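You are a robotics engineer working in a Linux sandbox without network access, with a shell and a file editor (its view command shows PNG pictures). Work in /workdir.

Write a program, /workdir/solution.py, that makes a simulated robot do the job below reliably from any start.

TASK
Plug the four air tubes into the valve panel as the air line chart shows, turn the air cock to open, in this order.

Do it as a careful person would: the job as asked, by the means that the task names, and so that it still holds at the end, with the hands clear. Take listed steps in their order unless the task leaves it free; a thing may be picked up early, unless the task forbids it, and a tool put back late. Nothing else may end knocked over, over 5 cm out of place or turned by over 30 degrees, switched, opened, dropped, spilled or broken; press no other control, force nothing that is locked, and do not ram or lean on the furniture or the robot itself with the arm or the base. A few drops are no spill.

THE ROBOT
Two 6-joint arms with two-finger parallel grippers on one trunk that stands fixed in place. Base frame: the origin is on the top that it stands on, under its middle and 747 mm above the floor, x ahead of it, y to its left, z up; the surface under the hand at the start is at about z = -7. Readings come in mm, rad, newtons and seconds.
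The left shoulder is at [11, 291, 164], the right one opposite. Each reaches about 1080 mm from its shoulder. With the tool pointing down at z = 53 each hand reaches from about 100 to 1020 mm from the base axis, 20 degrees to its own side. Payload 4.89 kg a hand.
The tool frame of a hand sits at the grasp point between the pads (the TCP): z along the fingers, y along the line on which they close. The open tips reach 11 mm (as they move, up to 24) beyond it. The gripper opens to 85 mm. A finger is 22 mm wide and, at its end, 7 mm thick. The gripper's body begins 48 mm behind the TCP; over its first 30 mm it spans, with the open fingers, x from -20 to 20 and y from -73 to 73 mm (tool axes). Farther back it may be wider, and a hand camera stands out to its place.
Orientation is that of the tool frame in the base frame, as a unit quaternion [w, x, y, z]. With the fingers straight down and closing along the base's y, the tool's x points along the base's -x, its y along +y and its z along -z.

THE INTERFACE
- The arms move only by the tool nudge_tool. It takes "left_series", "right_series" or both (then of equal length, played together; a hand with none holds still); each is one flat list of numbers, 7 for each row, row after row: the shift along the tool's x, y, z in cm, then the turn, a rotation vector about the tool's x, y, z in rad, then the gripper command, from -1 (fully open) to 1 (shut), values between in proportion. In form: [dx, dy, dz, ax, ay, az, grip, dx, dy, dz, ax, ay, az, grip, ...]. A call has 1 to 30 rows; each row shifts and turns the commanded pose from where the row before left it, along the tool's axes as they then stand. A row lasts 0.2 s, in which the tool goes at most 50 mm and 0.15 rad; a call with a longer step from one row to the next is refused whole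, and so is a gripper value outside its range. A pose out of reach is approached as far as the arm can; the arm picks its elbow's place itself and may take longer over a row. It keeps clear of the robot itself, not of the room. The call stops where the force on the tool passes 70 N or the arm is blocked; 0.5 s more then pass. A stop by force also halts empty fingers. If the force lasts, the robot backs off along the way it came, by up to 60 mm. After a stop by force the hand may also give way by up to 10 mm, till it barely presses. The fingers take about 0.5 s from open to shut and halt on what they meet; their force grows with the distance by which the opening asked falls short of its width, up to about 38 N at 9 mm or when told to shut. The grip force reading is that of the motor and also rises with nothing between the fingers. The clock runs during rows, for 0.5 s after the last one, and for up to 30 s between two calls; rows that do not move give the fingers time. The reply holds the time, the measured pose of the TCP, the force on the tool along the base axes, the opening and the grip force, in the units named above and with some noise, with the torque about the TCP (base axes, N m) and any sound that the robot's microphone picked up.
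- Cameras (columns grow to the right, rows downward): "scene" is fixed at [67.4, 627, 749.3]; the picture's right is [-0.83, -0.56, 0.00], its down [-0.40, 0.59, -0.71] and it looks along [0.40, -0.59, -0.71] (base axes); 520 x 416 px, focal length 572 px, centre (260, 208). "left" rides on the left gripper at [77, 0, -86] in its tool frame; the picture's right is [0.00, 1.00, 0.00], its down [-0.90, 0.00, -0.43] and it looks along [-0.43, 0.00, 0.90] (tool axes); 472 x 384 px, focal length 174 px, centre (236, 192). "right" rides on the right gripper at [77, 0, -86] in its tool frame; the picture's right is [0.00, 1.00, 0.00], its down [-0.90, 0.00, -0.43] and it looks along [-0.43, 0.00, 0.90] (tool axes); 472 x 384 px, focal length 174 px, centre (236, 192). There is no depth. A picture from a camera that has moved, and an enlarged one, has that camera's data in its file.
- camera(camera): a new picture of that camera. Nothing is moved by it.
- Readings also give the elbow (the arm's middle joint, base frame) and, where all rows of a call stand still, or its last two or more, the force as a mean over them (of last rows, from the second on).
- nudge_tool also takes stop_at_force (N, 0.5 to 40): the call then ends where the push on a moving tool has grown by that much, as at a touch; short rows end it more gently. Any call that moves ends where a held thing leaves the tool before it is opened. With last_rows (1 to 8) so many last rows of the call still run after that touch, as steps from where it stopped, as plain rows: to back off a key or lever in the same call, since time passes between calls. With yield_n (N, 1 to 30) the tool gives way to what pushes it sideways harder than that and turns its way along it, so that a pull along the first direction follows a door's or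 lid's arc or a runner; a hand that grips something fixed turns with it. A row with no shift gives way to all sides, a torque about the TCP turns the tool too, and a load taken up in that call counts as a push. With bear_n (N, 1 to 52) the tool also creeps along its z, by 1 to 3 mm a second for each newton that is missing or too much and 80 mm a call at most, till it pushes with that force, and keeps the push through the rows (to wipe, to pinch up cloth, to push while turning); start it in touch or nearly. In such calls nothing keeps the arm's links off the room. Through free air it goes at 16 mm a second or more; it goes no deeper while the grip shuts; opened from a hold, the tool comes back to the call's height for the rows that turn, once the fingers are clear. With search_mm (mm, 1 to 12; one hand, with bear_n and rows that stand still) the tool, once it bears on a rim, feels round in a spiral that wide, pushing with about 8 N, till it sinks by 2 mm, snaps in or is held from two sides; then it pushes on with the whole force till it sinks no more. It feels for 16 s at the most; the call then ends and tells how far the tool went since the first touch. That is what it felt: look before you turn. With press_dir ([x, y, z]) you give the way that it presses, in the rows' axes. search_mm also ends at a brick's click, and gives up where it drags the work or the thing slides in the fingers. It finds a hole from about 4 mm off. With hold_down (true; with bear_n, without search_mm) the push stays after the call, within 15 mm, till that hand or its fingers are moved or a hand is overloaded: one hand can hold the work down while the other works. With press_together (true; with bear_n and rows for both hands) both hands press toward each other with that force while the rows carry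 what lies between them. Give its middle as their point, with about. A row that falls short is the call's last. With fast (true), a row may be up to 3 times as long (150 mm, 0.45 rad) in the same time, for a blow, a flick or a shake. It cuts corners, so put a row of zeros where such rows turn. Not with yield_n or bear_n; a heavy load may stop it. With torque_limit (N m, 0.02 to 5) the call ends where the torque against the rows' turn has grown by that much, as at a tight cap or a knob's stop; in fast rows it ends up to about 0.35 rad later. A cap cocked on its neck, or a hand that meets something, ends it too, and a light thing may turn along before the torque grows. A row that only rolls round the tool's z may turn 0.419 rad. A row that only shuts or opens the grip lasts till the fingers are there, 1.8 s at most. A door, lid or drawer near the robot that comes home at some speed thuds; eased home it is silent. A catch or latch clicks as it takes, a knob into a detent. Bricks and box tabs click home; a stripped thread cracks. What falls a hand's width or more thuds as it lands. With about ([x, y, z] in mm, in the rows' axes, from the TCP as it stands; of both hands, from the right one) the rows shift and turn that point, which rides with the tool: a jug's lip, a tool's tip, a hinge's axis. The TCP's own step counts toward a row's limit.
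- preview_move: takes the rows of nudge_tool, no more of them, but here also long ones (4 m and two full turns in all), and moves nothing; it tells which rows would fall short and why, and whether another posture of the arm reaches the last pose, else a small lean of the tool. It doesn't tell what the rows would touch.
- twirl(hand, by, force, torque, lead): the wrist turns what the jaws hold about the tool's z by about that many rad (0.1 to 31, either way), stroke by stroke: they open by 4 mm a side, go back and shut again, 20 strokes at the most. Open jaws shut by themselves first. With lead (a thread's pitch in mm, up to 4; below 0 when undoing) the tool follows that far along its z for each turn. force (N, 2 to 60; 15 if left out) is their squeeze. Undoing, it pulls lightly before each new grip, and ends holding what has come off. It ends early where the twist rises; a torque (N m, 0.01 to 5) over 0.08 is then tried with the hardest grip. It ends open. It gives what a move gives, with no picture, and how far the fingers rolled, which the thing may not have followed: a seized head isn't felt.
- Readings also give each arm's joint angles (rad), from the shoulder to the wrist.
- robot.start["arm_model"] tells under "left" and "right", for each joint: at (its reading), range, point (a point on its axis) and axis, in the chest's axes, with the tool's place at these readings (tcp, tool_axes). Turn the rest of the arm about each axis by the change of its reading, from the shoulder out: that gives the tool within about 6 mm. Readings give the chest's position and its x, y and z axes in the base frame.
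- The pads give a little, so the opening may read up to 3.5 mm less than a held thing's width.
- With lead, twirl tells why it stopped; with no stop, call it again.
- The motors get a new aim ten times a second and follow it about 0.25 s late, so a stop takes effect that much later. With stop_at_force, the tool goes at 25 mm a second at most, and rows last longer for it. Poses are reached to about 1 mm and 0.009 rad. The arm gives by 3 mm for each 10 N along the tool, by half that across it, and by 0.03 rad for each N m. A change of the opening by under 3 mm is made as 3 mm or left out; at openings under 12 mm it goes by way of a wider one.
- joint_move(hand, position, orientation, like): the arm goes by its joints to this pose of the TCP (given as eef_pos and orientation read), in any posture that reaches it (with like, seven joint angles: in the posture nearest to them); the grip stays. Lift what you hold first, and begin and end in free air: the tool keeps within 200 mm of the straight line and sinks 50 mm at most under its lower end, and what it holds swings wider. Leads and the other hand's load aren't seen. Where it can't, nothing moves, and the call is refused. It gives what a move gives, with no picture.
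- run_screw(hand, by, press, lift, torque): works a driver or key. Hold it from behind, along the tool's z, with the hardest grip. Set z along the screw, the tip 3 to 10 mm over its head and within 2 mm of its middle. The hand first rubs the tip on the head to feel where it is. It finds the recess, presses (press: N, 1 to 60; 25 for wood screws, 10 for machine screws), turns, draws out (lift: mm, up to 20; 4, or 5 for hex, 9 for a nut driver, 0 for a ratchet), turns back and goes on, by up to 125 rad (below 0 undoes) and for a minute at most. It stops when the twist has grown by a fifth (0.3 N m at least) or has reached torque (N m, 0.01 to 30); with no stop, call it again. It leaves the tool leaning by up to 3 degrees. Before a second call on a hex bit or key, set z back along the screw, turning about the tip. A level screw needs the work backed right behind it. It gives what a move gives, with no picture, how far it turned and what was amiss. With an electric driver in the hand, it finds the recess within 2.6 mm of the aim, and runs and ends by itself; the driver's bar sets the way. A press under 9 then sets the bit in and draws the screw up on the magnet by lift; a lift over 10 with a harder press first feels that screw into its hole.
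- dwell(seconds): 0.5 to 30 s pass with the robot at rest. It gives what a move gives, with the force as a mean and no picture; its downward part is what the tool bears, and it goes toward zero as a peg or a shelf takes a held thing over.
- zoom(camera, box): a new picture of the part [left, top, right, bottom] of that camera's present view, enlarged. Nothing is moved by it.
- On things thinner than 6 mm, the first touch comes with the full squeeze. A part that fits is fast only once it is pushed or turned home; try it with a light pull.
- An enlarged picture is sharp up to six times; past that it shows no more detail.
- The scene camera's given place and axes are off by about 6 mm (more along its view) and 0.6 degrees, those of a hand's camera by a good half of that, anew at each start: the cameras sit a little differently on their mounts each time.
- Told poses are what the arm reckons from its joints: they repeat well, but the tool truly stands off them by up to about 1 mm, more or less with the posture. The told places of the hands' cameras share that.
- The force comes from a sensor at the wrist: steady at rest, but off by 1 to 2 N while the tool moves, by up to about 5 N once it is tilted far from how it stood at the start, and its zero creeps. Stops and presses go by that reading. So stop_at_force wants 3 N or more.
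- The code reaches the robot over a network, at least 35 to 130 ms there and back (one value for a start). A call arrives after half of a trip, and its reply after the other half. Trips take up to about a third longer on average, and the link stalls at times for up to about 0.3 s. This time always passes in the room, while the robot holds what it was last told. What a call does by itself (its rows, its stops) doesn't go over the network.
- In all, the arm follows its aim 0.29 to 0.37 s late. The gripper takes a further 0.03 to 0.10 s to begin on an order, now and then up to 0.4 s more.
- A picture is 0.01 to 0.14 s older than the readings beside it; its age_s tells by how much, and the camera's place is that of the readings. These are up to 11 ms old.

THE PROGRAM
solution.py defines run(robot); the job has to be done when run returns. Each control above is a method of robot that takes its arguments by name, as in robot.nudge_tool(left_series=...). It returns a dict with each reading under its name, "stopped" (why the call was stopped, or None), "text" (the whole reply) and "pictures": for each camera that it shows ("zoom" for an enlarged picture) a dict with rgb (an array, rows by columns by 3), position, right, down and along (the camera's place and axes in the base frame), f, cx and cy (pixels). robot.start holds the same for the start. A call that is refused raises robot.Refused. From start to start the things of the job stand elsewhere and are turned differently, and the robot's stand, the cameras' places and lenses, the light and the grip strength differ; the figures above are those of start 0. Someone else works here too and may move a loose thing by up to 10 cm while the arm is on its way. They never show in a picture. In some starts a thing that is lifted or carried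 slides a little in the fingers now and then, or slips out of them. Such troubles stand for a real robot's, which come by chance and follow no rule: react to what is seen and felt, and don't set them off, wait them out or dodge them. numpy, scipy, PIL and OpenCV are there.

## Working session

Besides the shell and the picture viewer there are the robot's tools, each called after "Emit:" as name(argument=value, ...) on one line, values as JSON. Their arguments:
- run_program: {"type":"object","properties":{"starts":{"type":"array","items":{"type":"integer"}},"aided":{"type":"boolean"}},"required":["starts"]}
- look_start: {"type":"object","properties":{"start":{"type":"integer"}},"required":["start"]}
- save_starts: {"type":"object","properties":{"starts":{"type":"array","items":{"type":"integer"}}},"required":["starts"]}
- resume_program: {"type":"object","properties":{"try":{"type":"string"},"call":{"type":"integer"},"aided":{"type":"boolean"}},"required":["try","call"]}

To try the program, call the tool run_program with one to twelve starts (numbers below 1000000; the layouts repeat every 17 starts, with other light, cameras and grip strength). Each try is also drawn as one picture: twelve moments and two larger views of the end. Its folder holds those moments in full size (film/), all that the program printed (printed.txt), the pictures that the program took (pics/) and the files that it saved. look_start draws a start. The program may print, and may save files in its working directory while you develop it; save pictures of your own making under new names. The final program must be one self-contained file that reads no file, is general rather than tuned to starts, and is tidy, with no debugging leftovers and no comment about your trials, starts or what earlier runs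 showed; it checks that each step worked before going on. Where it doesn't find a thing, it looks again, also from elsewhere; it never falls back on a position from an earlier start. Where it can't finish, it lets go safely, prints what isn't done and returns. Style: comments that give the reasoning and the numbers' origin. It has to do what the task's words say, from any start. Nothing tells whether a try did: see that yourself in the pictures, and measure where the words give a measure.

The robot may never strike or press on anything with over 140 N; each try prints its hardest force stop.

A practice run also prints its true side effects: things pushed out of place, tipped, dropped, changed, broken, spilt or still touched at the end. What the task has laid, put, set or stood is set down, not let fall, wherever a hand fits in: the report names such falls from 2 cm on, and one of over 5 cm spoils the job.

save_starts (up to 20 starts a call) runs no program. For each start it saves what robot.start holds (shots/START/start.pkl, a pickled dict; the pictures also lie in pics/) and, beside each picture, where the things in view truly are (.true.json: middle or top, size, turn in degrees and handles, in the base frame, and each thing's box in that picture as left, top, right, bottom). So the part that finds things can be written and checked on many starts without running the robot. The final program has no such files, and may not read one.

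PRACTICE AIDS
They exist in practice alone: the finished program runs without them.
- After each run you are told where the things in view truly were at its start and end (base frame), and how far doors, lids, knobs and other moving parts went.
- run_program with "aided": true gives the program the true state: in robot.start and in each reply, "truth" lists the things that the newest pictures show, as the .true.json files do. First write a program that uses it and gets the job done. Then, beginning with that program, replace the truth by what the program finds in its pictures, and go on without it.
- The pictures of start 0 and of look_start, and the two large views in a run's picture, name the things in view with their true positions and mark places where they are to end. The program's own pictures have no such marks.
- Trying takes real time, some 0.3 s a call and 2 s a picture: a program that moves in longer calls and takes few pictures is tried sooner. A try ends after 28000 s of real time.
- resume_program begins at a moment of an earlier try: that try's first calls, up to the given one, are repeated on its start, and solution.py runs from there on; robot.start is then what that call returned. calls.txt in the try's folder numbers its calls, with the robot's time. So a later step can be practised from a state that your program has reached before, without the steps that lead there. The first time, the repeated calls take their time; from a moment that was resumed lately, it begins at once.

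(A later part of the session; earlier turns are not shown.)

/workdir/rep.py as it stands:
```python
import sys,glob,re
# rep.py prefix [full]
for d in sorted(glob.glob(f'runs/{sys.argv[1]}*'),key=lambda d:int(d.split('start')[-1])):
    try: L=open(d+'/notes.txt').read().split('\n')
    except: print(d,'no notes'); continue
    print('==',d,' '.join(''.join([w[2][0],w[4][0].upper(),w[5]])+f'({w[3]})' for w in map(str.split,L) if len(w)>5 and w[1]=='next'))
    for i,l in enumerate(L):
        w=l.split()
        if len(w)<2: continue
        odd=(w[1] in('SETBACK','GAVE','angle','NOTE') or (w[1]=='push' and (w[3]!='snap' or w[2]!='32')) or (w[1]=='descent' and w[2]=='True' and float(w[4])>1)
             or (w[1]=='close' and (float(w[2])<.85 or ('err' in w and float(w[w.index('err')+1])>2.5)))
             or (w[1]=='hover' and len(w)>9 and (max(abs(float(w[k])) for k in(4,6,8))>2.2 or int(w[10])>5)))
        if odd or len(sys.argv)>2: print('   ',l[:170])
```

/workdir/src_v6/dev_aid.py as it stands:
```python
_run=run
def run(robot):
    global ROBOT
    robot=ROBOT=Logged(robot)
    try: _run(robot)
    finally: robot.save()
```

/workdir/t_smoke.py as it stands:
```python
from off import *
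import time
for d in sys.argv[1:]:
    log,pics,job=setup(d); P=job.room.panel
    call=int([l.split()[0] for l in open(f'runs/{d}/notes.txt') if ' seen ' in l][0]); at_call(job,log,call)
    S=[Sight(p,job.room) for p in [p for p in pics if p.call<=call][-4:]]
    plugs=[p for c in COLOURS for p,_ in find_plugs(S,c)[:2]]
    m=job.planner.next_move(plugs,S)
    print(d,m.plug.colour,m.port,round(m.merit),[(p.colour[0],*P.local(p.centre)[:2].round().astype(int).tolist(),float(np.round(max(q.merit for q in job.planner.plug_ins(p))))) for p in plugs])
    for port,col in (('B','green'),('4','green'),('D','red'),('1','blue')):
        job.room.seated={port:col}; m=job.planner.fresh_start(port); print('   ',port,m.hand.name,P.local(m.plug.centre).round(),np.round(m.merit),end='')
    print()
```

```bash
cd /workdir && cat src/p6_sight.py src/p7_cock.py
```

```text
# --------------------------------------------------------------------------- finding plugs

class Sight:
    """What one picture shows of the tubes: for each colour, how deep each pixel lies inside it."""

    def __init__(self, picture, room):
        self.picture, self.room = picture, room
        # The chart's drawing and the seated plugs have the tubes' colours too, the cock and its pipe two of them.
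        free = picture.unhidden() & ~picture.shade(
            [room.chart.on_face([-0.5, 0.5, 0.5, -0.5], [0.09, 0.09, 1, 1])]
            + [room.panel.ports[port] + list(itertools.product((-8, 8), (-8, 8), (0, 28))) for port in room.seated])
        self.clear = dict.fromkeys(COLOURS, free)
        self.clear["red"] = self.clear["yellow"] = free & ~picture.shade(room.panel.solids(Panel.SUPPLY, 1.5))
        self.maps = {colour: m * self.clear[colour] for colour, m in colour_maps(picture).items()}
        # The plate's orange lies between red and yellow, 5 to 13 degrees of hue from red.
        hue, plate = wrap(hue_and_saturation(picture.rgb)[0]), picture.shade(room.panel.solids([Panel.PLATE, *Panel.FITTINGS], 1.5))
        if plate.any():
            hue -= np.median(np.append(hue[plate & (plate_orange(picture.rgb) > 0.5)], 15))
            self.maps["red"][plate] *= ramp(hue[plate], -3, -5.5)
            self.maps["yellow"][plate] *= ramp(hue[plate], 12, 18)
        self.outlines, self.others = {}, {}
        self.mm = (picture.at[2] - room.table) / max(-picture.axes[2, 2], 0.5) / picture.f    # a pixel, on the table

    def outline(self, colour):
        """Two layers: the signed distance (pixels) into the colour, and 1 where an edge of it would show."""
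        if colour not in self.outlines:
            fine = cv2.resize(self.maps[colour], None, fx=2, fy=2, interpolation=cv2.INTER_LINEAR) > 0.5
            # Highlights leave streaks without colour, some 2 mm wide.
            size = int(5 / self.mm) | 1
            fine = cv2.morphologyEx(fine.astype(np.uint8), cv2.MORPH_CLOSE,
                                    cv2.getStructuringElement(cv2.MORPH_ELLIPSE, (size, size)))
            holes, _ = ndimage.label(fine == 0)
            fine[(np.bincount(holes.ravel()) < 20 * size ** 2)[holes]] = 1
            inside, outside = (cv2.distanceTransform(m, cv2.DIST_L2, cv2.DIST_MASK_PRECISE) for m in (fine, 1 - fine))
            depth = cv2.resize(np.clip(inside - outside, -200, 200) / 2, None, fx=0.5, fy=0.5,
                               interpolation=cv2.INTER_AREA)
            others = np.max([m for name, m in self.maps.items() if name != colour], 0) > 0.5
            known = ndimage.binary_erosion(self.clear[colour] & ~others, iterations=2)
            self.outlines[colour] = np.dstack([depth, known]).astype(np.float32)
        return self.outlines[colour]

    def lumps(self, colour):
        """Pixels amid patches of the colour as thick as a plug.  A tube is half as thick."""
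        depth = self.outline(colour)[..., 0] * self.mm
        found = peaks(cv2.GaussianBlur(np.maximum(depth, 0), (0, 0), 3 / self.mm), 2.7, int(16 / self.mm) | 1)
        return [at[::-1] for at in found if 4.2 < depth[tuple(at)] < 12][:8]

    def lying_across(self, colour):
        """The colours that fill a break in this colour's tube: those tubes lie on top of it."""
        labels, _ = ndimage.label(self.maps[colour] > 0.5, np.ones((3, 3)))
        areas = np.bincount(labels.ravel())[1:] * self.mm ** 2
        pieces = [np.argwhere(labels == k + 1) for k in np.argsort(-areas)[:6] if areas[k] > 50]
        across = set()
        for a, b in itertools.combinations(pieces, 2):
            apart, nearest = cKDTree(a).query(b)
            if apart.min() * self.mm < 60:
                line = np.linspace(a[nearest[apart.argmin()]], b[apart.argmin()], 12)[2:-2].round().astype(int)
                across |= {other for other, m in self.maps.items()
                           if other != colour and m[tuple(line.T)].mean() > 0.4}
        return across

    def clutter(self, points, colour):
        """1 where another tube or something black (the hose) shows at these points; nan where they are hidden."""
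        if colour not in self.others:
            brightness = cv2.GaussianBlur(self.picture.rgb.max(2).astype(np.float32), (0, 0), 2 / self.mm)
            things = np.max([m for name, m in self.maps.items() if name != colour]
                            + [ramp(brightness / np.median(brightness), 0.36, 0.28)], 0)
            self.others[colour] = np.where(self.clear["blue"], things, np.nan).astype(np.float32)
        return self.picture.sample(self.others[colour], points, np.nan)

    def filled(self, plug):
        """The part of the plug's body that shows its colour.  The plug may be a stack of many."""
        centre, nose = plug.centre[..., None, :], plug.nose[..., None, :]
        across = unit(np.cross(nose, centre - self.picture.at))
        along, aside = np.array(list(itertools.product((-8, -4, 0, 4, 8), (-4.5, 0, 4.5)))).T[..., None]
        depth = self.picture.sample(self.outline(plug.colour), centre + along * nose + aside * across)[..., 0]
        return (depth > 0).mean(-1)

    def misfit(self, plug):
        """For points on the plug's outline: how far (mm) they lie inside its colour, and their weights.
        The plug may be a stack of many."""
        centre, nose = plug.centre[..., None, :], plug.nose[..., None, :]
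        view = centre - self.picture.at
        across = unit(np.cross(nose, view))
        facing = (unit(view) * nose).sum(-1, keepdims=True)
        # An end's rim is on the outline with the half that appears to bulge away from the body.
        bulge = np.cross(across, nose) * -np.sign(facing)
        along, aside, out = Plug.OUTLINE.T[..., None]
        depth, known = np.moveaxis(self.picture.sample(
            self.outline(plug.colour), centre + along * nose + aside * across + out * bulge), -1, 0)
        # Where the plug faces the camera, its nipple hides the middle of the front rim.
        behind_nipple = (facing < -0.15) & (along > 0) & (np.abs(aside) < 3.6)
        # Seen at a slant, the body covers the first of what is behind it.
        covered = (aside ** 2 < 25.5) & (along < 0) & (
            (-Plug.HALF - along) * np.sqrt(1 - facing ** 2) < (Plug.RADIUS - np.abs(aside) / 2 + out) * np.abs(facing))
        pixels = self.picture.project(centre + across) - self.picture.project(centre)
        return depth / np.linalg.norm(pixels, axis=-1), known * ~(behind_nipple | covered)[..., 0]


def fit_plug(guess, sights, any_way=True):
    """The plug whose outline best fits these sights, starting from a guess; and how well it fits (0 to 1)."""
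    lowest = sights[0].room.table + Plug.RADIUS

    def match(plug):
        good = shown = 0
        for sight in sights:
            depth, weight = sight.misfit(plug)
            # Blur and shade make an outline look up to a pixel thicker or thinner all round.
            thicker = (weight * np.clip(depth, -3, 3)).sum(-1, keepdims=True) / (weight.sum(-1, keepdims=True) + 1)
            good += (weight * ramp(np.abs(depth - np.clip(thicker, -sight.mm, sight.mm)), 2.6, 0.7)).sum(-1)
            shown += weight.sum(-1)
        # What is hidden counts neither way, but half an outline is too little to go by.  Seen
        # end on, a plug is a mere disc that fits any lump, so a steep one must fit better.
        part = good / np.maximum(shown, len(Plug.OUTLINE))
        return part * np.max([sight.filled(plug) for sight in sights], 0) - 0.12 * plug.nose[..., 2] ** 2

    def unpack(x):
        return Plug(guess.colour, x[:3], unit(x[3:6]))

    def refine(start):
        weights = [sight.misfit(start)[1] for sight in sights]

        def residuals(x):
            # x[6]: how much thicker it looks than it is.  Short of a second view, it lies on the table.
            plug = unpack(x)
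            return np.concatenate([w * (sight.misfit(plug)[0] - x[6]) for sight, w in zip(sights, weights)] + [[
                10 * (np.linalg.norm(x[3:6]) - 1), 2 * x[6], 0.03 * (x[2] - lowest), 0.5 * x[5]]])

        steps = np.diag([0.4] * 3 + [0.03] * 3 + [0.2])     # wide enough to ride over the pixels' steps
        return unpack(least_squares(
            residuals, [*start.centre, *start.nose, 0.0],
            lambda x: np.column_stack([(residuals(x + d) - residuals(x - d)) / (2 * d.sum()) for d in steps]),
            loss="cauchy", f_scale=1.0, x_scale=steps.diagonal(), max_nfev=15).x)

    starts = [guess]
    if any_way:
        noses = np.array([np.cos(tilt) * level(way) - np.sin(tilt) * UP for tilt in np.radians([0, 25, 50, 75, -25])
                          for way in np.arange(0, 360, 15.0)])
        tries = Plug(guess.colour, np.concatenate([guess.centre + s * noses for s in (-3, 0, 3)]), np.tile(noses, (3, 1)))
        score = match(tries)
        if score.max() < 0.35:
            return guess, 0.0
        best = {*np.argsort(-score)[:2], np.argmax(score * (tries.nose[:, 2] == 0))}
        starts = [Plug(guess.colour, tries.centre[i], tries.nose[i]) for i in best]
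    best = refine(max(map(refine, starts), key=match))
    # The depth is the least certain, and the plug cannot lie in the table.
    view = np.mean([sight.picture.at for sight in sights if sight.filled(best) > 0.5] or [sights[-1].picture.at], 0) - best.centre
    return best._replace(centre=best.centre + view / view[2] * max(lowest - best.centre[2], 0)), float(match(best))


def find_plugs(sights, colour):
    """All plugs of this colour that the sights show, with how well each fits, the best first."""
    table = sights[0].room.table
    rays = [(sight.picture.at, sight.picture.ray(pixel)) for sight in sights for pixel in sight.lumps(colour)]
    places = []
    for (a, u), (b, v) in itertools.combinations(rays, 2):
        if np.linalg.norm(a - b) > 30 and u @ v < 0.995:
            s, t = np.linalg.lstsq(np.column_stack([u, -v]), b - a, rcond=None)[0]
            if np.linalg.norm(a + s * u - b - t * v) < 8 and -5 < a[2] + s * u[2] - table < 200:
                places.append((a + s * u + b + t * v) / 2)
    places += [a + u * (table + Plug.RADIUS - a[2]) / u[2] for a, u in rays]
    found = []
    for place in places:
        if all(np.linalg.norm(place - plug.centre) > 10 for plug, _ in found):
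            plug, fit = fit_plug(Plug(colour, place, UP), sights)
            if fit > 0.74 and plug.centre[2] > table:
                found.append((plug, fit))
    found.sort(key=lambda f: -f[1])
    return [(plug, fit) for i, (plug, fit) in enumerate(found)
            if all(np.linalg.norm(plug.centre - better.centre) > 20 for better, _ in found[:i])]


def crowding(plug, sights):
    """How much of the table under the fingertips is taken by other things (0 to 1), right and left of the plug."""
    table = sights[0].room.table
    ahead = level(bearing(plug.nose))
    sides = np.array([level_grid(np.array([*plug.centre[:2], table + 4]) - 4 * ahead + side * 12 * np.cross(UP, ahead),
                                 6, 5, 1.0, turn(UP, bearing(ahead))) for side in (-1, 1)])
    # What is low shows there from every side; what hangs above it does not.
    seen = np.fmin.reduce([sight.clutter(sides, plug.colour).mean((1, 2)) for sight in sights])
    # The fingers stay over the tubes if the plug is raised by as much as they are thick.
    raised = ramp(plug.centre[2] - table - Plug.RADIUS, 5, 9)
    return np.nan_to_num(seen) * (1 - 0.8 * raised)


def caught_at(colour, sights):
    """The corner of the chart (1: left, -1: right) that stands on this tube, or 0.  Such a tube
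    runs up to the front edge and shows again behind the side edge, but not in front of the corner."""
    chart = sights[0].room.chart

    def shows(centre, half_deep, half_wide):
        points = level_grid(centre, half_deep, half_wide, 1.0, chart.axes)
        return any(sight.picture.sample(sight.maps[colour], points).sum() > 30 for sight in sights)    # mm2

    for side in (1, -1):
        corner, out, back = chart.on_face(side / 2, 0) + 3 * UP, chart.outward(side), chart.axes[:, 0]
        if (shows(corner - 50 * out - 7 * back, 12, 42) and shows(corner + 45 * out + 65 * back, 55, 45)
                and not shows(corner + 3 * out - 22 * back, 25, 7)):
            return side
    return 0


def litter(plug, sights):
    """How much of the table within 25 mm of where a plug is to lie is taken by other things (0 to 1)."""
    around = level_grid(np.array([*plug.centre[:2], sights[0].room.table + 3]), 25, 25, 2.0)
    return np.nan_to_num(np.fmin.reduce([sight.clutter(around, plug.colour) for sight in sights])).mean()


# --------------------------------------------------------------------------- finding the air cock

def find_cock(picture, panel):
    """From a picture taken right above it: the cock's axis, at the lever's height, and the
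    lever's angle (0 is shut, across the pipe; 90 is open).  None if they don't show."""
    step = 0.4
    grid = level_grid(panel.place(Panel.COCK) + 5 * UP, 22, 22, step)
    hue, saturation, _ = hue_and_saturation(picture.rgb)
    # The head of the axis is a grey disc, 14 across, amid brass and orange.
    grey = ramp(picture.sample(saturation, grid, 1.0), 0.6, 0.4).astype(np.float32)
    radius = np.linalg.norm(level_grid(np.zeros(3), 10, 10, step), axis=-1)
    disc, around = radius < 6.5, (radius > 7.5) & (radius < 10)
    match = cv2.matchTemplate(grey, (disc / disc.sum() - around / around.sum()).astype(np.float32), cv2.TM_CCORR)
    if match.max() < 0.4:
        return None
    head = grid[tuple(np.add(np.unravel_index(match.argmax(), match.shape), len(radius) // 2))]
    # The red sleeve differs little from the plate, but does so along both of its straight edges.
    angles = np.arange(-15, 105.1, 0.5)
    way, across = level(panel.yaw + 180 + angles)[:, None], level(panel.yaw + 270 + angles)[:, None]
    middle = head + way * np.linspace(*Panel.LEVER, 24)[:, None]
    rgb = cv2.GaussianBlur(picture.rgb.astype(np.float32), (0, 0), 1.0)
    red = (ramp(np.abs(wrap(hue - 6)), 22, 14) * ramp(saturation, 0.42, 0.55)).astype(np.float32)
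    edges = []
    for side in (-1, 1):
        inner, outer = (picture.sample(rgb, middle + side * aside * across) for aside in (3.3, 6.2))
        contrast = np.linalg.norm(inner - outer, axis=-1) / np.linalg.norm(inner + outer + 1, axis=-1)
        edges.append(np.minimum(contrast, 0.08) * picture.sample(red, middle + side * 2.5 * across))
    score = ndimage.uniform_filter1d(np.minimum(*edges).mean(1), 5)
    if score.max() < 0.035:
        return None
    best = score > 0.9 * score.max()
    return head - 5 * UP, float(np.median(angles[best]))
```

```bash
cd /workdir && ./build.sh src/dev_log.py src/dev_note.py src/dev_aid.py && python t_smoke.py 032_start1010 2>&1 | tail -3
```

```text
032_start1010 blue 1 -3 [('b', 95, 164, -3.0), ('b', 179, -226, -3.0), ('y', 143, 53, -4.0), ('y', 216, -339, -4.0), ('r', 224, -122, -3.0), ('r', 239, 279, -5.0), ('g', 297, -258, -inf), ('g', 243, 133, -14.0)]
    B left [220. 200. -45.] -0.0    4 left [220. 200. -45.] -0.0    D left [220. 200. -45.] -0.0    1 left [220. 200. -45.] -0.0
```

Emit:
run_program(starts=[1010,1012,1013,1014,1015,1016,1027,1032,1033,1023,1024,1044])

```text
start 1010: the program ran to its end; ended at 539 s after 337 calls; force stops 0; side effects: none; picture: runs/034_start1010/film.png
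truly, at the start (base frame, mm): blue air tube middle [297.0, 62.0, 2.0]; blue air plug middle [251.0, 258.0, 5.0], turned 8.0 degrees; blue air plug middle [361.0, -129.0, 5.0], turned -160.0 degrees; yellow air tube middle [360.0, -42.0, 2.0]; yellow air plug middle [304.0, 152.0, 5.0], turned 18.0 degrees; yellow air plug middle [404.0, -238.0, 5.0], turned -169.0 degrees; red air tube middle [390.0, 178.0, 2.0]; red air plug middle [386.0, 380.0, 5.0], turned -179.0 degrees; red air plug middle [397.0, -23.0, 5.0], turned 2.0 degrees; green air tube middle [420.0, 38.0, 2.0]; green air plug middle [400.0, 238.0, 5.0], turned -180.0 degrees; green air plug middle [479.0, -153.0, 5.0], turned 25.0 degrees; air cock middle [206.0, -187.0, 43.0], turned to 0.0 degrees (shut 0.0, open 90.0); air line chart middle [548.0, 91.0, 125.0], turned -87.0 degrees
truly, at the end (base frame, mm): blue air tube middle [186.0, 71.0, 155.0]; blue air plug middle [167.0, 140.0, 57.0], turned 153.0 degrees; blue air plug middle [190.0, -25.0, 57.0], turned -65.0 degrees; yellow air tube middle [182.0, 194.0, 156.0]; yellow air plug middle [171.0, 275.0, 57.0], turned 172.0 degrees; yellow air plug middle [170.0, 106.0, 57.0], turned -41.0 degrees; red air tube middle [197.0, 7.0, 150.0]; red air plug middle [194.0, -97.0, 57.0], turned 98.0 degrees; red air plug middle [172.0, 71.0, 57.0], turned -24.0 degrees; green air tube middle [179.0, 136.0, 154.0]; green air plug middle [175.0, 203.0, 57.0], turned 128.0 degrees; green air plug middle [174.0, 37.0, 57.0], turned -53.0 degrees; air cock middle [236.0, -214.0, 43.0], turned to 90.0 degrees (shut 0.0, open 90.0)
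truly, parts that move: air cock turns from 0 (shut) to 90 (open) degrees: 0 at the start, 0 to 90 on the way, 90 at the end
real time 772 cpu 47

start 1012: the program ran to its end; ended at 524 s after 316 calls; force stops 0; side effects: none; picture: runs/034_start1012/film.png
truly, at the start (base frame, mm): blue air tube middle [393.0, -70.0, -4.0]; blue air plug middle [327.0, 102.0, -2.0], turned -121.0 degrees; blue air plug middle [387.0, -264.0, -2.0], turned -24.0 degrees; yellow air tube middle [336.0, 40.0, -5.0]; yellow air plug middle [334.0, 242.0, -3.0], turned -173.0 degrees; yellow air plug middle [315.0, -161.0, -3.0], turned -6.0 degrees; red air tube middle [377.0, 149.0, -5.0]; red air plug middle [310.0, 338.0, -3.0], turned -154.0 degrees; red air plug middle [411.0, -50.0, -3.0], turned 5.0 degrees; green air tube middle [424.0, 55.0, -5.0]; green air plug middle [424.0, 256.0, -3.0], turned -9.0 degrees; green air plug middle [468.0, -140.0, -3.0], turned -160.0 degrees; air cock middle [264.0, -253.0, 37.0], turned to 0.0 degrees (shut 0.0, open 90.0); air line chart middle [575.0, 117.0, 125.0], turned -76.0 degrees
truly, at the end (base frame, mm): blue air tube middle [214.0, -37.0, 81.0]; blue air plug middle [181.0, 81.0, 52.0], turned 144.0 degrees; blue air plug middle [226.0, -88.0, 52.0], turned 89.0 degrees; yellow air tube middle [175.0, 141.0, 152.0]; yellow air plug middle [188.0, 46.0, 52.0], turned 150.0 degrees; yellow air plug middle [166.0, 222.0, 52.0], turned -12.0 degrees; red air tube middle [244.0, -99.0, 124.0]; red air plug middle [240.0, -161.0, 52.0], turned -141.0 degrees; red air plug middle [194.0, 10.0, 52.0], turned 37.0 degrees; green air tube middle [209.0, 79.0, 146.0]; green air plug middle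 [202.0, -25.0, 52.0], turned 150.0 degrees; green air plug middle [180.0, 148.0, 52.0], turned -41.0 degrees; air cock middle [299.0, -277.0, 37.0], turned to 90.0 degrees (shut 0.0, open 90.0)
truly, parts that move: air cock turns from 0 (shut) to 90 (open) degrees: 0 at the start, 0 to 90 on the way, 90 at the end
real time 776 cpu 47

start 1013: the program ran to its end; ended at 498 s after 307 calls; force stops 0; side effects: none; picture: runs/034_start1013/film.png
truly, at the start (base frame, mm): blue air tube middle [396.0, 68.0, -3.0]; blue air plug middle [325.0, 253.0, -2.0], turned 6.0 degrees; blue air plug middle [415.0, -129.0, -2.0], turned 176.0 degrees; yellow air tube middle [303.0, 132.0, -5.0]; yellow air plug middle [241.0, 323.0, -2.0], turned 18.0 degrees; yellow air plug middle [341.0, -61.0, -2.0], turned 179.0 degrees; red air tube middle [334.0, 216.0, -5.0]; red air plug middle [236.0, 387.0, -2.0], turned -140.0 degrees; red air plug middle [378.0, 23.0, -2.0], turned 4.0 degrees; green air tube middle [432.0, 184.0, -5.0]; green air plug middle [377.0, 376.0, -2.0], turned -157.0 degrees; green air plug middle [441.0, -14.0, -2.0], turned -7.0 degrees; air cock middle [239.0, -163.0, 35.0], turned to 0.0 degrees (shut 0.0, open 90.0); air line chart middle [579.0, 72.0, 120.0], turned -86.0 degrees
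truly, at the end (base frame, mm): blue air tube middle [183.0, 61.0, 148.0]; blue air plug middle [157.0, 147.0, 49.0], turned -90.0 degrees; blue air plug middle [201.0, -9.0, 49.0], turned 40.0 degrees; yellow air tube middle [175.0, 183.0, 142.0]; yellow air plug middle [164.0, 114.0, 49.0], turned -124.0 degrees; yellow air plug middle [141.0, 277.0, 49.0], turned 85.0 degrees; red air tube middle [199.0, -3.0, 149.0]; red air plug middle [171.0, 81.0, 49.0], turned -150.0 degrees; red air plug middle [216.0, -78.0, 49.0], turned 49.0 degrees; green air tube middle [177.0, 114.0, 145.0]; green air plug middle [156.0, 209.0, 49.0], turned -109.0 degrees; green air plug middle [178.0, 48.0, 49.0], turned 57.0 degrees; air cock middle [272.0, -184.0, 35.0], turned to 90.0 degrees (shut 0.0, open 90.0)
truly, parts that move: air cock turns from 0 (shut) to 90 (open) degrees: 0 at the start, 0 to 90 on the way, 90 at the end
real time 736 cpu 45

start 1014: the program ran to its end; ended at 513 s after 307 calls; force stops 0; side effects: none; picture: runs/034_start1014/film.png
truly, at the start (base frame, mm): blue air tube middle [186.0, 109.0, 4.0]; blue air plug middle [65.0, 271.0, 7.0], turned 37.0 degrees; blue air plug middle [302.0, -57.0, 7.0], turned -147.0 degrees; yellow air tube middle [326.0, -7.0, 6.0]; yellow air plug middle [254.0, 179.0, 7.0], turned 8.0 degrees; yellow air plug middle [440.0, -171.0, 7.0], turned -137.0 degrees; red air tube middle [264.0, 82.0, 4.0]; red air plug middle [138.0, 240.0, 7.0], turned 127.0 degrees; red air plug middle [405.0, -62.0, 7.0], turned 151.0 degrees; green air tube middle [251.0, 147.0, 5.0]; green air plug middle [142.0, 317.0, 7.0], turned -144.0 degrees; green air plug middle [339.0, -34.0,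 7.0], turned 1.0 degrees; air cock middle [275.0, -239.0, 46.0], turned to 0.0 degrees (shut 0.0, open 90.0); air line chart middle [443.0, 224.0, 141.0], turned -59.0 degrees
truly, at the end (base frame, mm): blue air tube middle [152.0, -31.0, 157.0]; blue air plug middle [81.0, 43.0, 61.0], turned -85.0 degrees; blue air plug middle [181.0, -98.0, 61.0], turned 71.0 degrees; yellow air tube middle [91.0, 86.0, 147.0]; yellow air plug middle [100.0, 12.0, 61.0], turned -87.0 degrees; yellow air plug middle [18.0, 168.0, 61.0], turned 37.0 degrees; red air tube middle [198.0, -93.0, 150.0]; red air plug middle [220.0, -162.0, 61.0], turned -113.0 degrees; red air plug middle [118.0, -18.0, 61.0], turned 52.0 degrees; green air tube middle [126.0, 15.0, 147.0]; green air plug middle [137.0, -49.0, 61.0], turned -142.0 degrees; green air plug middle [57.0, 105.0, 61.0], turned 108.0 degrees; air cock middle [316.0, -249.0, 46.0], turned to 90.0 degrees (shut 0.0, open 90.0)
truly, parts that move: air cock turns from 0 (shut) to 90 (open) degrees: 0 at the start, 0 to 90 on the way, 90 at the end
real time 771 cpu 48

start 1015: the program ran to its end; ended at 840 s after 527 calls; force stops 1, the hardest at 103 N; side effects: none; picture: runs/034_start1015/film.png
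truly, at the start (base frame, mm): blue air tube middle [272.0, 190.0, -4.0]; blue air plug middle [256.0, 389.0, -1.0], turned -5.0 degrees; blue air plug middle [332.0, 1.0, -1.0], turned -146.0 degrees; yellow air tube middle [456.0, 67.0, -4.0]; yellow air plug middle [338.0, 227.0, -1.0], turned -122.0 degrees; yellow air plug middle [562.0, -102.0, -1.0], turned 25.0 degrees; red air tube middle [385.0, 172.0, -1.0]; red air plug middle [367.0, 372.0, -1.0], turned 7.0 degrees; red air plug middle [392.0, -29.0, -1.0], turned 179.0 degrees; green air tube middle [497.0, 64.0, -1.0]; green air plug middle [402.0, 236.0, -1.0], turned -161.0 degrees; green air plug middle [618.0, -89.0, 0.0], turned -70.0 degrees; air cock middle [276.0, -156.0, 36.0], turned to 0.0 degrees (shut 0.0, open 90.0); air line chart middle [583.0, 226.0, 127.0], turned -81.0 degrees
truly, at the end (base frame, mm): blue air tube middle [237.0, 62.0, 142.0]; blue air plug middle [195.0, 156.0, 50.0], turned -134.0 degrees; blue air plug middle [238.0, -1.0, 50.0], turned 58.0 degrees; yellow air tube middle [224.0, 230.0, 129.0]; yellow air plug middle [179.0, 288.0, 50.0], turned 136.0 degrees; yellow air plug middle [202.0, 123.0, 50.0], turned -94.0 degrees; red air tube middle [257.0, 48.0, 124.0]; red air plug middle [208.0, 91.0, 50.0], turned 147.0 degrees; red air plug middle [253.0, -69.0, 50.0], turned -78.0 degrees; green air tube middle [232.0, 113.0, 128.0]; green air plug middle [215.0, 57.0, 50.0], turned -75.0 degrees; green air plug middle [194.0, 219.0, 50.0], turned 14.0 degrees; air cock middle [309.0, -178.0, 36.0], turned to 90.0 degrees (shut 0.0, open 90.0)
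truly, parts that move: air cock turns from 0 (shut) to 90 (open) degrees: 0 at the start, 0 to 90 on the way, 90 at the end
real time 1291 cpu 63

start 1016: the program ran to its end; ended at 514 s after 309 calls; force stops 0; side effects: none; picture: runs/034_start1016/film.png
truly, at the start (base frame, mm): blue air tube middle [311.0, 215.0, 0.0]; blue air plug middle [230.0, 399.0, 0.0], turned -157.0 degrees; blue air plug middle [399.0, 34.0, 1.0], turned 25.0 degrees; yellow air tube middle [315.0, 109.0, -2.0]; yellow air plug middle [306.0, 309.0, 0.0], turned -4.0 degrees; yellow air plug middle [349.0, -89.0, 0.0], turned -163.0 degrees; red air tube middle [448.0, 32.0, -2.0]; red air plug middle [430.0, 232.0, 0.0], turned -174.0 degrees; red air plug middle [469.0, -168.0, 0.0], turned 7.0 degrees; green air tube middle [504.0, 128.0, -2.0]; green air plug middle [441.0, 318.0, 0.0], turned -153.0 degrees; green air plug middle [545.0, -67.0, 0.0], turned 4.0 degrees; air cock middle [269.0, -166.0, 38.0], turned to 0.0 degrees (shut 0.0, open 90.0); air line chart middle [630.0, 207.0, 118.0], turned -82.0 degrees
truly, at the end (base frame, mm): blue air tube middle [238.0, 54.0, 145.0]; blue air plug middle [207.0, 151.0, 52.0], turned -123.0 degrees; blue air plug middle [241.0, -9.0, 52.0], turned 74.0 degrees; yellow air tube middle [215.0, 207.0, 152.0]; yellow air plug middle [200.0, 284.0, 51.0], turned 141.0 degrees; yellow air plug middle [212.0, 118.0, 51.0], turned -32.0 degrees; red air tube middle [246.0, -9.0, 149.0]; red air plug middle [217.0, 84.0, 52.0], turned -125.0 degrees; red air plug middle [251.0, -79.0, 52.0], turned 56.0 degrees; green air tube middle [223.0, 143.0, 150.0]; green air plug middle [210.0, 214.0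, 51.0], turned 132.0 degrees; green air plug middle [221.0, 51.0, 51.0], turned -59.0 degrees; air cock middle [301.0, -190.0, 38.0], turned to 90.0 degrees (shut 0.0, open 90.0)
truly, parts that move: air cock turns from 0 (shut) to 90 (open) degrees: 0 at the start, 0 to 90 on the way, 90 at the end
real time 767 cpu 47

start 1027: the program ran to its end; ended at 571 s after 356 calls; force stops 0; side effects: none; picture: runs/034_start1027/film.png
truly, at the start (base frame, mm): blue air tube middle [297.0, 62.0, 2.0]; blue air plug middle [251.0, 258.0, 5.0], turned 8.0 degrees; blue air plug middle [361.0, -129.0, 5.0], turned -160.0 degrees; yellow air tube middle [360.0, -42.0, 2.0]; yellow air plug middle [304.0, 152.0, 5.0], turned 18.0 degrees; yellow air plug middle [404.0, -238.0, 5.0], turned -169.0 degrees; red air tube middle [390.0, 178.0, 2.0]; red air plug middle [386.0, 380.0, 5.0], turned -179.0 degrees; red air plug middle [397.0, -23.0, 5.0], turned 2.0 degrees; green air tube middle [420.0, 38.0, 2.0]; green air plug middle [400.0, 238.0, 5.0], turned -180.0 degrees; green air plug middle [479.0, -153.0, 5.0], turned 25.0 degrees; air cock middle [206.0, -187.0, 43.0], turned to 0.0 degrees (shut 0.0, open 90.0); air line chart middle [548.0, 91.0, 125.0], turned -87.0 degrees
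truly, at the end (base frame, mm): blue air tube middle [185.0, 72.0, 154.0]; blue air plug middle [189.0, -25.0, 57.0], turned 133.0 degrees; blue air plug middle [167.0, 140.0, 57.0], turned -42.0 degrees; yellow air tube middle [174.0, 191.0, 158.0]; yellow air plug middle [170.0, 275.0, 57.0], turned 172.0 degrees; yellow air plug middle [170.0, 105.0, 57.0], turned -42.0 degrees; red air tube middle [196.0, -26.0, 153.0]; red air plug middle [172.0, 71.0, 57.0], turned -154.0 degrees; red air plug middle [194.0, -97.0, 57.0], turned 50.0 degrees; green air tube middle [192.0, 134.0, 152.0]; green air plug middle [175.0, 204.0, 57.0], turned 128.0 degrees; green air plug middle [174.0, 37.0, 57.0], turned -58.0 degrees; air cock middle [236.0, -214.0, 43.0], turned to 90.0 degrees (shut 0.0, open 90.0)
truly, parts that move: air cock turns from 0 (shut) to 90 (open) degrees: 0 at the start, 0 to 90 on the way, 90 at the end
real time 844 cpu 55

start 1032: the program ran to its end; ended at 1376 s after 921 calls; force stops 0; side effects: none; picture: runs/034_start1032/film.png
truly, at the start (base frame, mm): blue air tube middle [272.0, 190.0, -4.0]; blue air plug middle [256.0, 389.0, -1.0], turned -5.0 degrees; blue air plug middle [332.0, 1.0, -1.0], turned -146.0 degrees; yellow air tube middle [456.0, 67.0, -4.0]; yellow air plug middle [338.0, 227.0, -1.0], turned -122.0 degrees; yellow air plug middle [562.0, -102.0, -1.0], turned 25.0 degrees; red air tube middle [385.0, 172.0, -1.0]; red air plug middle [367.0, 373.0, -1.0], turned 7.0 degrees; red air plug middle [392.0, -28.0, -1.0], turned 179.0 degrees; green air tube middle [497.0, 64.0, -1.0]; green air plug middle [402.0, 236.0, -1.0], turned -161.0 degrees; green air plug middle [618.0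, -89.0, 0.0], turned -70.0 degrees; air cock middle [276.0, -156.0, 36.0], turned to 0.0 degrees (shut 0.0, open 90.0); air line chart middle [583.0, 226.0, 127.0], turned -81.0 degrees
truly, at the end (base frame, mm): blue air tube middle [171.0, 94.0, 111.0]; blue air plug middle [195.0, 156.0, 50.0], turned 148.0 degrees; blue air plug middle [239.0, -1.0, 50.0], turned 66.0 degrees; yellow air tube middle [220.0, 246.0, 104.0]; yellow air plug middle [201.0, 123.0, 50.0], turned 118.0 degrees; yellow air plug middle [179.0, 288.0, 50.0], turned -53.0 degrees; red air tube middle [251.0, 1.0, 145.0]; red air plug middle [209.0, 90.0, 50.0], turned -91.0 degrees; red air plug middle [253.0, -70.0, 50.0], turned 31.0 degrees; green air tube middle [238.0, 113.0, 126.0]; green air plug middle [193.0, 219.0, 50.0], turned -66.0 degrees; green air plug middle [215.0, 57.0, 50.0], turned -16.0 degrees; air cock middle [309.0, -177.0, 36.0], turned to 90.0 degrees (shut 0.0, open 90.0)
truly, parts that move: air cock turns from 0 (shut) to 90 (open) degrees: 0 at the start, 0 to 90 on the way, 90 at the end
real time 1896 cpu 118

start 1033: the program ran to its end; ended at 561 s after 337 calls; force stops 0; side effects: none; picture: runs/034_start1033/film.png
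truly, at the start (base frame, mm): blue air tube middle [311.0, 215.0, 0.0]; blue air plug middle [230.0, 399.0, 0.0], turned -157.0 degrees; blue air plug middle [399.0, 34.0, 1.0], turned 25.0 degrees; yellow air tube middle [315.0, 109.0, -2.0]; yellow air plug middle [306.0, 309.0, 0.0], turned -4.0 degrees; yellow air plug middle [349.0, -89.0, 0.0], turned -163.0 degrees; red air tube middle [448.0, 32.0, -2.0]; red air plug middle [430.0, 232.0, 0.0], turned -174.0 degrees; red air plug middle [469.0, -168.0, 0.0], turned 7.0 degrees; green air tube middle [504.0, 128.0, -2.0]; green air plug middle [441.0, 318.0, 0.0], turned -153.0 degrees; green air plug middle [545.0, -67.0, 0.0], turned 4.0 degrees; air cock middle [269.0, -166.0, 38.0], turned to 0.0 degrees (shut 0.0, open 90.0); air line chart middle [630.0, 207.0, 118.0], turned -82.0 degrees
truly, at the end (base frame, mm): blue air tube middle [218.0, 78.0, 151.0]; blue air plug middle [241.0, -9.0, 51.0], turned 101.0 degrees; blue air plug middle [207.0, 151.0, 52.0], turned -2.0 degrees; yellow air tube middle [205.0, 203.0, 152.0]; yellow air plug middle [200.0, 284.0, 51.0], turned 158.0 degrees; yellow air plug middle [212.0, 118.0, 51.0], turned -32.0 degrees; red air tube middle [236.0, 8.0, 152.0]; red air plug middle [217.0, 84.0, 52.0], turned 150.0 degrees; red air plug middle [251.0, -79.0, 51.0], turned -29.0 degrees; green air tube middle [211.0, 138.0, 152.0]; green air plug middle [210.0, 214.0, 51.0], turned 133.0 degrees; green air plug middle [222.0, 51.0, 52.0], turned -50.0 degrees; air cock middle [301.0, -190.0, 38.0], turned to 90.0 degrees (shut 0.0, open 90.0)
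truly, parts that move: air cock turns from 0 (shut) to 90 (open) degrees: 0 at the start, 0 to 90 on the way, 90 at the end
real time 762 cpu 49

start 1023: the program ran to its end; ended at 597 s after 381 calls; force stops 0; side effects: none; picture: runs/034_start1023/film.png
truly, at the start (base frame, mm): blue air tube middle [286.0, 105.0, 0.0]; blue air plug middle [234.0, 298.0, 3.0], turned 4.0 degrees; blue air plug middle [359.0, -83.0, 3.0], turned -157.0 degrees; yellow air tube middle [442.0, 30.0, 0.0]; yellow air plug middle [362.0, 215.0, 3.0], turned -156.0 degrees; yellow air plug middle [515.0, -158.0, 3.0], turned 28.0 degrees; red air tube middle [342.0, 69.0, 0.0]; red air plug middle [294.0, 266.0, 3.0], turned -167.0 degrees; red air plug middle [391.0, -126.0, 3.0], turned 14.0 degrees; green air tube middle [539.0, -1.0, 4.0]; green air plug middle [435.0, 151.0, 3.0], turned -130.0 degrees; green air plug middle [696.0, -100.0, 4.0], turned 23.0 degrees; air cock middle [279.0, -207.0, 42.0], turned to 0.0 degrees (shut 0.0, open 90.0); air line chart middle [599.0, 180.0, 140.0], turned -77.0 degrees
truly, at the end (base frame, mm): blue air tube middle [234.0, 15.0, 140.0]; blue air plug middle [187.0, 114.0, 56.0], turned -94.0 degrees; blue air plug middle [236.0, -47.0, 56.0], turned 42.0 degrees; yellow air tube middle [181.0, 173.0, 156.0]; yellow air plug middle [167.0, 250.0, 56.0], turned 154.0 degrees; yellow air plug middle [195.0, 81.0, 56.0], turned -22.0 degrees; red air tube middle [252.0, -51.0, 146.0]; red air plug middle [252.0, -118.0, 56.0], turned -138.0 degrees; red air plug middle [203.0, 46.0, 56.0], turned 59.0 degrees; green air tube middle [232.0, 108.0, 134.0]; green air plug middle [210.0, 12.0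, 56.0], turned 97.0 degrees; green air plug middle [184.0, 180.0, 56.0], turned -40.0 degrees; air cock middle [314.0, -229.0, 42.0], turned to 90.0 degrees (shut 0.0, open 90.0)
truly, parts that move: air cock turns from 0 (shut) to 90 (open) degrees: 0 at the start, 0 to 90 on the way, 90 at the end
real time 899 cpu 42

start 1024: the program ran to its end; ended at 622 s after 367 calls; force stops 0; side effects: none; picture: runs/034_start1024/film.png
truly, at the start (base frame, mm): blue air tube middle [408.0, 144.0, -3.0]; blue air plug middle [379.0, 343.0, 0.0], turned 9.0 degrees; blue air plug middle [409.0, -57.0, 0.0], turned 171.0 degrees; yellow air tube middle [416.0, 84.0, -1.0]; yellow air plug middle [356.0, 270.0, 0.0], turned 8.0 degrees; yellow air plug middle [409.0, -114.0, 0.0], turned 169.0 degrees; red air tube middle [450.0, 83.0, -3.0]; red air plug middle [400.0, 277.0, 0.0], turned -160.0 degrees; red air plug middle [478.0, -117.0, 0.0], turned 5.0 degrees; green air tube middle [508.0, 125.0, -3.0]; green air plug middle [456.0, 320.0, 0.0], turned -159.0 degrees; green air plug middle [533.0, -74.0, 0.0], turned 2.0 degrees; air cock middle [294.0, -175.0, 39.0], turned to 0.0 degrees (shut 0.0, open 90.0); air line chart middle [638.0, 224.0, 126.0], turned -81.0 degrees
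truly, at the end (base frame, mm): blue air tube middle [258.0, 88.0, 150.0]; blue air plug middle [265.0, -11.0, 53.0], turned 131.0 degrees; blue air plug middle [230.0, 156.0, 53.0], turned -27.0 degrees; yellow air tube middle [231.0, 207.0, 155.0]; yellow air plug middle [222.0, 295.0, 53.0], turned 175.0 degrees; yellow air plug middle [235.0, 121.0, 54.0], turned -39.0 degrees; red air tube middle [275.0, -13.0, 147.0]; red air plug middle [240.0, 86.0, 54.0], turned -133.0 degrees; red air plug middle [275.0, -84.0, 53.0], turned 55.0 degrees; green air tube middle [239.0, 143.0, 153.0]; green air plug middle [232.0, 222.0, 53.0], turned 132.0 degrees; green air plug middle [245.0, 51.0, 53.0], turned -50.0 degrees; air cock middle [328.0, -200.0, 39.0], turned to 90.0 degrees (shut 0.0, open 90.0)
truly, parts that move: air cock turns from 0 (shut) to 90 (open) degrees: 0 at the start, 0 to 90 on the way, 90 at the end
real time 874 cpu 63

start 1044: the program ran to its end; ended at 553 s after 346 calls; force stops 0; side effects: none; picture: runs/034_start1044/film.png
truly, at the start (base frame, mm): blue air tube middle [297.0, 62.0, 2.0]; blue air plug middle [251.0, 258.0, 5.0], turned 8.0 degrees; blue air plug middle [361.0, -129.0, 5.0], turned -160.0 degrees; yellow air tube middle [360.0, -42.0, 2.0]; yellow air plug middle [304.0, 152.0, 5.0], turned 18.0 degrees; yellow air plug middle [404.0, -238.0, 5.0], turned -169.0 degrees; red air tube middle [390.0, 178.0, 2.0]; red air plug middle [386.0, 380.0, 5.0], turned -179.0 degrees; red air plug middle [397.0, -23.0, 5.0], turned 2.0 degrees; green air tube middle [420.0, 38.0, 2.0]; green air plug middle [400.0, 238.0, 5.0], turned -180.0 degrees; green air plug middle [479.0, -153.0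, 5.0], turned 25.0 degrees; air cock middle [206.0, -187.0, 43.0], turned to 0.0 degrees (shut 0.0, open 90.0); air line chart middle [548.0, 91.0, 125.0], turned -87.0 degrees
truly, at the end (base frame, mm): blue air tube middle [197.0, 45.0, 152.0]; blue air plug middle [189.0, -25.0, 57.0], turned -133.0 degrees; blue air plug middle [167.0, 140.0, 57.0], turned 47.0 degrees; yellow air tube middle [174.0, 195.0, 157.0]; yellow air plug middle [170.0, 106.0, 57.0], turned 157.0 degrees; yellow air plug middle [170.0, 275.0, 57.0], turned -32.0 degrees; red air tube middle [193.0, -24.0, 155.0]; red air plug middle [172.0, 71.0, 57.0], turned -162.0 degrees; red air plug middle [194.0, -97.0, 57.0], turned 52.0 degrees; green air tube middle [178.0, 129.0, 156.0]; green air plug middle [175.0, 203.0, 57.0], turned 128.0 degrees; green air plug middle [174.0, 37.0, 57.0], turned -56.0 degrees; air cock middle [236.0, -214.0, 43.0], turned to 90.0 degrees (shut 0.0, open 90.0)
truly, parts that move: air cock turns from 0 (shut) to 90 (open) degrees: 0 at the start, 0 to 90 on the way, 90 at the end
real time 802 cpu 52
```

```bash
cd /workdir && python rep.py 034 | grep -v -E "angle|NOTE turn" | cut -c1-170; cat t_stops.py
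```

```text
== runs/034_start1010 bR1(-3) bRC(-1) rR3(-3) rLD(0) gRB(-2) gR~(-27) gR4(-1) yR2(-5) yRA(-5)
== runs/034_start1012 rLD(-1) rL3(0) bLC(-2) bL1(0) yR2(-3) yRA(-6) gRB(-3) gR4(-9)
    230 push 32 None [-3.2, -1.3, -5.3] 7.4 -1.1 -1.1 3 
    231 push 50 snap None 15.0 -2.2 -1.3 2 
== runs/034_start1013 bLC(-3) bL1(0) gL4(-2) gLB(0) rL3(-3) rLD(0) yL2(-6) yRA(0)
== runs/034_start1014 bRC(-7) bL1(0) yL2(-21) yLA(-8) gL4(-7) gLB(-1) rLD(-3) rL3(0)
    126 descent True True 4.1
== runs/034_start1015 bLC(-3) bL1(-14) bR1(0) rR3(-3) rLD(-1) yR2(-3) yRA(-11) yL2(0) yL2(0) yL2(0) gL4(-3) gRB(-1)
    107 descent True False 6.1
    115 push 32 None [10.4, 1.7, -14.5] 8.2 10.5 3.1 1 : it sank and bears ag
    116 SETBACK the blue plug did not click into port 1
    188 SETBACK the right hand did not arrive: stopped in row 6 (right hand): the force on the tool passed its limit at 103 N (the readings are from after the stop); the 
    190 NOTE held back [1.  0.2 0. ] 8.0
    256 SETBACK no loose plug was found where a hand can take it
    260 SETBACK no loose plug was found where a hand can take it
    268 SETBACK no loose plug was found where a hand can take it
    334 close 0.83 [-0.5  8.7  3.1] [0. 0.] 
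    336 descent True False 2.3
    344 SETBACK the left hand did not arrive: stopped in row 4 (left hand): the held thing left the tool; the commanded pose is now the measured one
    360 close 0.83 [13.  -1.9 22.5] [0. 0.] 
    360 SETBACK the yellow plug is not where it was seen
    406 NOTE beside [ 381. -280.  -43.] 
    406 NOTE freeing [44, 56, 76, 80, 86] 2 25.0
== runs/034_start1016 rLD(0) rL3(0) bLC(-1) bL1(0) gRB(-2) gR4(-2) yR2(-2) yRA(-1)
== runs/034_start1023 rLD(-1) rL3(0) bLC(-2) bR1(0) yR2(-5) yRA(-3) gRB(-3) gL4(-6) gR4(-2)
    102 descent True False 1.1
    247 NOTE beside [ 446. -270.  -45.] 
    247 NOTE freeing [4, 8, 14, 16, 18] 2 2.0
    330 SETBACK no room for the left hand at the green plug
== runs/034_start1024 rLD(0) rL3(0) gRB(-2) gR4(0) yR2(-3) yLA(-6) yR~(-29) yRA(-1) bR1(-1) bL~(-27) bRC(0)
    216 SETBACK no room for the left hand at the yellow plug
== runs/034_start1027 rLD(-2) rL3(0) bR1(-1) bR~(-25) bRC(-15) yR2(-2) yRA(0) gRB(-3) gL~(-27) gR4(0)
    306 close 0.82 [-9.1 -0.5  2.9] [0. 0.] 
    306 SETBACK the green plug is not where it was seen
== runs/034_start1032 bR1(-3) bLC(-4) bLC(-3) bL1(0) rLD(-3) rL3(0) yR2(-3) yR~(-31) yR~(-32) yLA(-13) yL2(-3) yL~(-31) yL2(-18) yL~(-30) yL2(-10) yR2(-17) yL~(-38) yL~(-
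    90 SETBACK no loose plug was found where a hand can take it
    94 SETBACK no loose plug was found where a hand can take it
    110 SETBACK no room for the left hand at the blue plug
    294 SETBACK no clear way for the right hand
    299 SETBACK no loose plug was found where a hand can take it
    312 SETBACK no clear way for the right hand
    380 close 0.26 [16.8 10.4 27.8] [0. 0.] 
    380 SETBACK the yellow plug is not where it was seen
    418 SETBACK no room for the left hand at the yellow plug
    434 close 0.84 [0.7 3.5 0.1] [0. 0.] 
    457 SETBACK no room for the left hand at the yellow plug
    576 SETBACK the plugs stay where no hand can take them to their ports
    636 SETBACK the plugs stay where no hand can take them to their ports
    703 SETBACK the plugs stay where no hand can take them to their ports
    801 NOTE beside [ 378. -282.  -45.] 
    801 NOTE freeing [44, 56, 76, 80, 86] 2 25.0
== runs/034_start1033 bR1(-1) bL~(-28) bRC(0) gRB(-2) gR4(0) yR2(-2) yRA(-1) rRD(-2) rL3(0)
== runs/034_start1044 rLD(-2) rL3(0) gRB(-3) gL~(-27) gR4(0) yR2(-2) yRA(-1) bLC(-2) bL1(0)
    107 descent True False 1.1
    165 close 0.82 [11.8  1.4  0. ] [0. 0.] 
    171 close 0.84 [-6.5  1.1  0. ] [0. 0.] 
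    171 SETBACK the green plug is not where it was seen
import pickle,glob,sys,re,collections
C=collections.Counter(); H=collections.Counter()
for d in sorted(sum((glob.glob(f'runs/{a}_start*') for a in sys.argv[1:]),[])):
    log=pickle.load(open(d+'/log.pkl','rb'))
    for i,(n,k,r) in enumerate(log):
        if r.get('stopped'): C[re.sub(r'[-\d.]+|left|right','',r['stopped'])[20:110]]+=1
        if r.get('heard'): H[str(r['heard'])]+=1
        for h in('left','right'):
            f=r.get(h+'_force')
            if n=='nudge_tool' and f and sum(v*v for v in f)>15**2 and len(k.get(h+'_series',[]))>28 and r[h+'_opening']>1: print(d,i,h,f,r[h+'_opening'])
for k,v in C.most_common(): print(v,k)
print(H)
```

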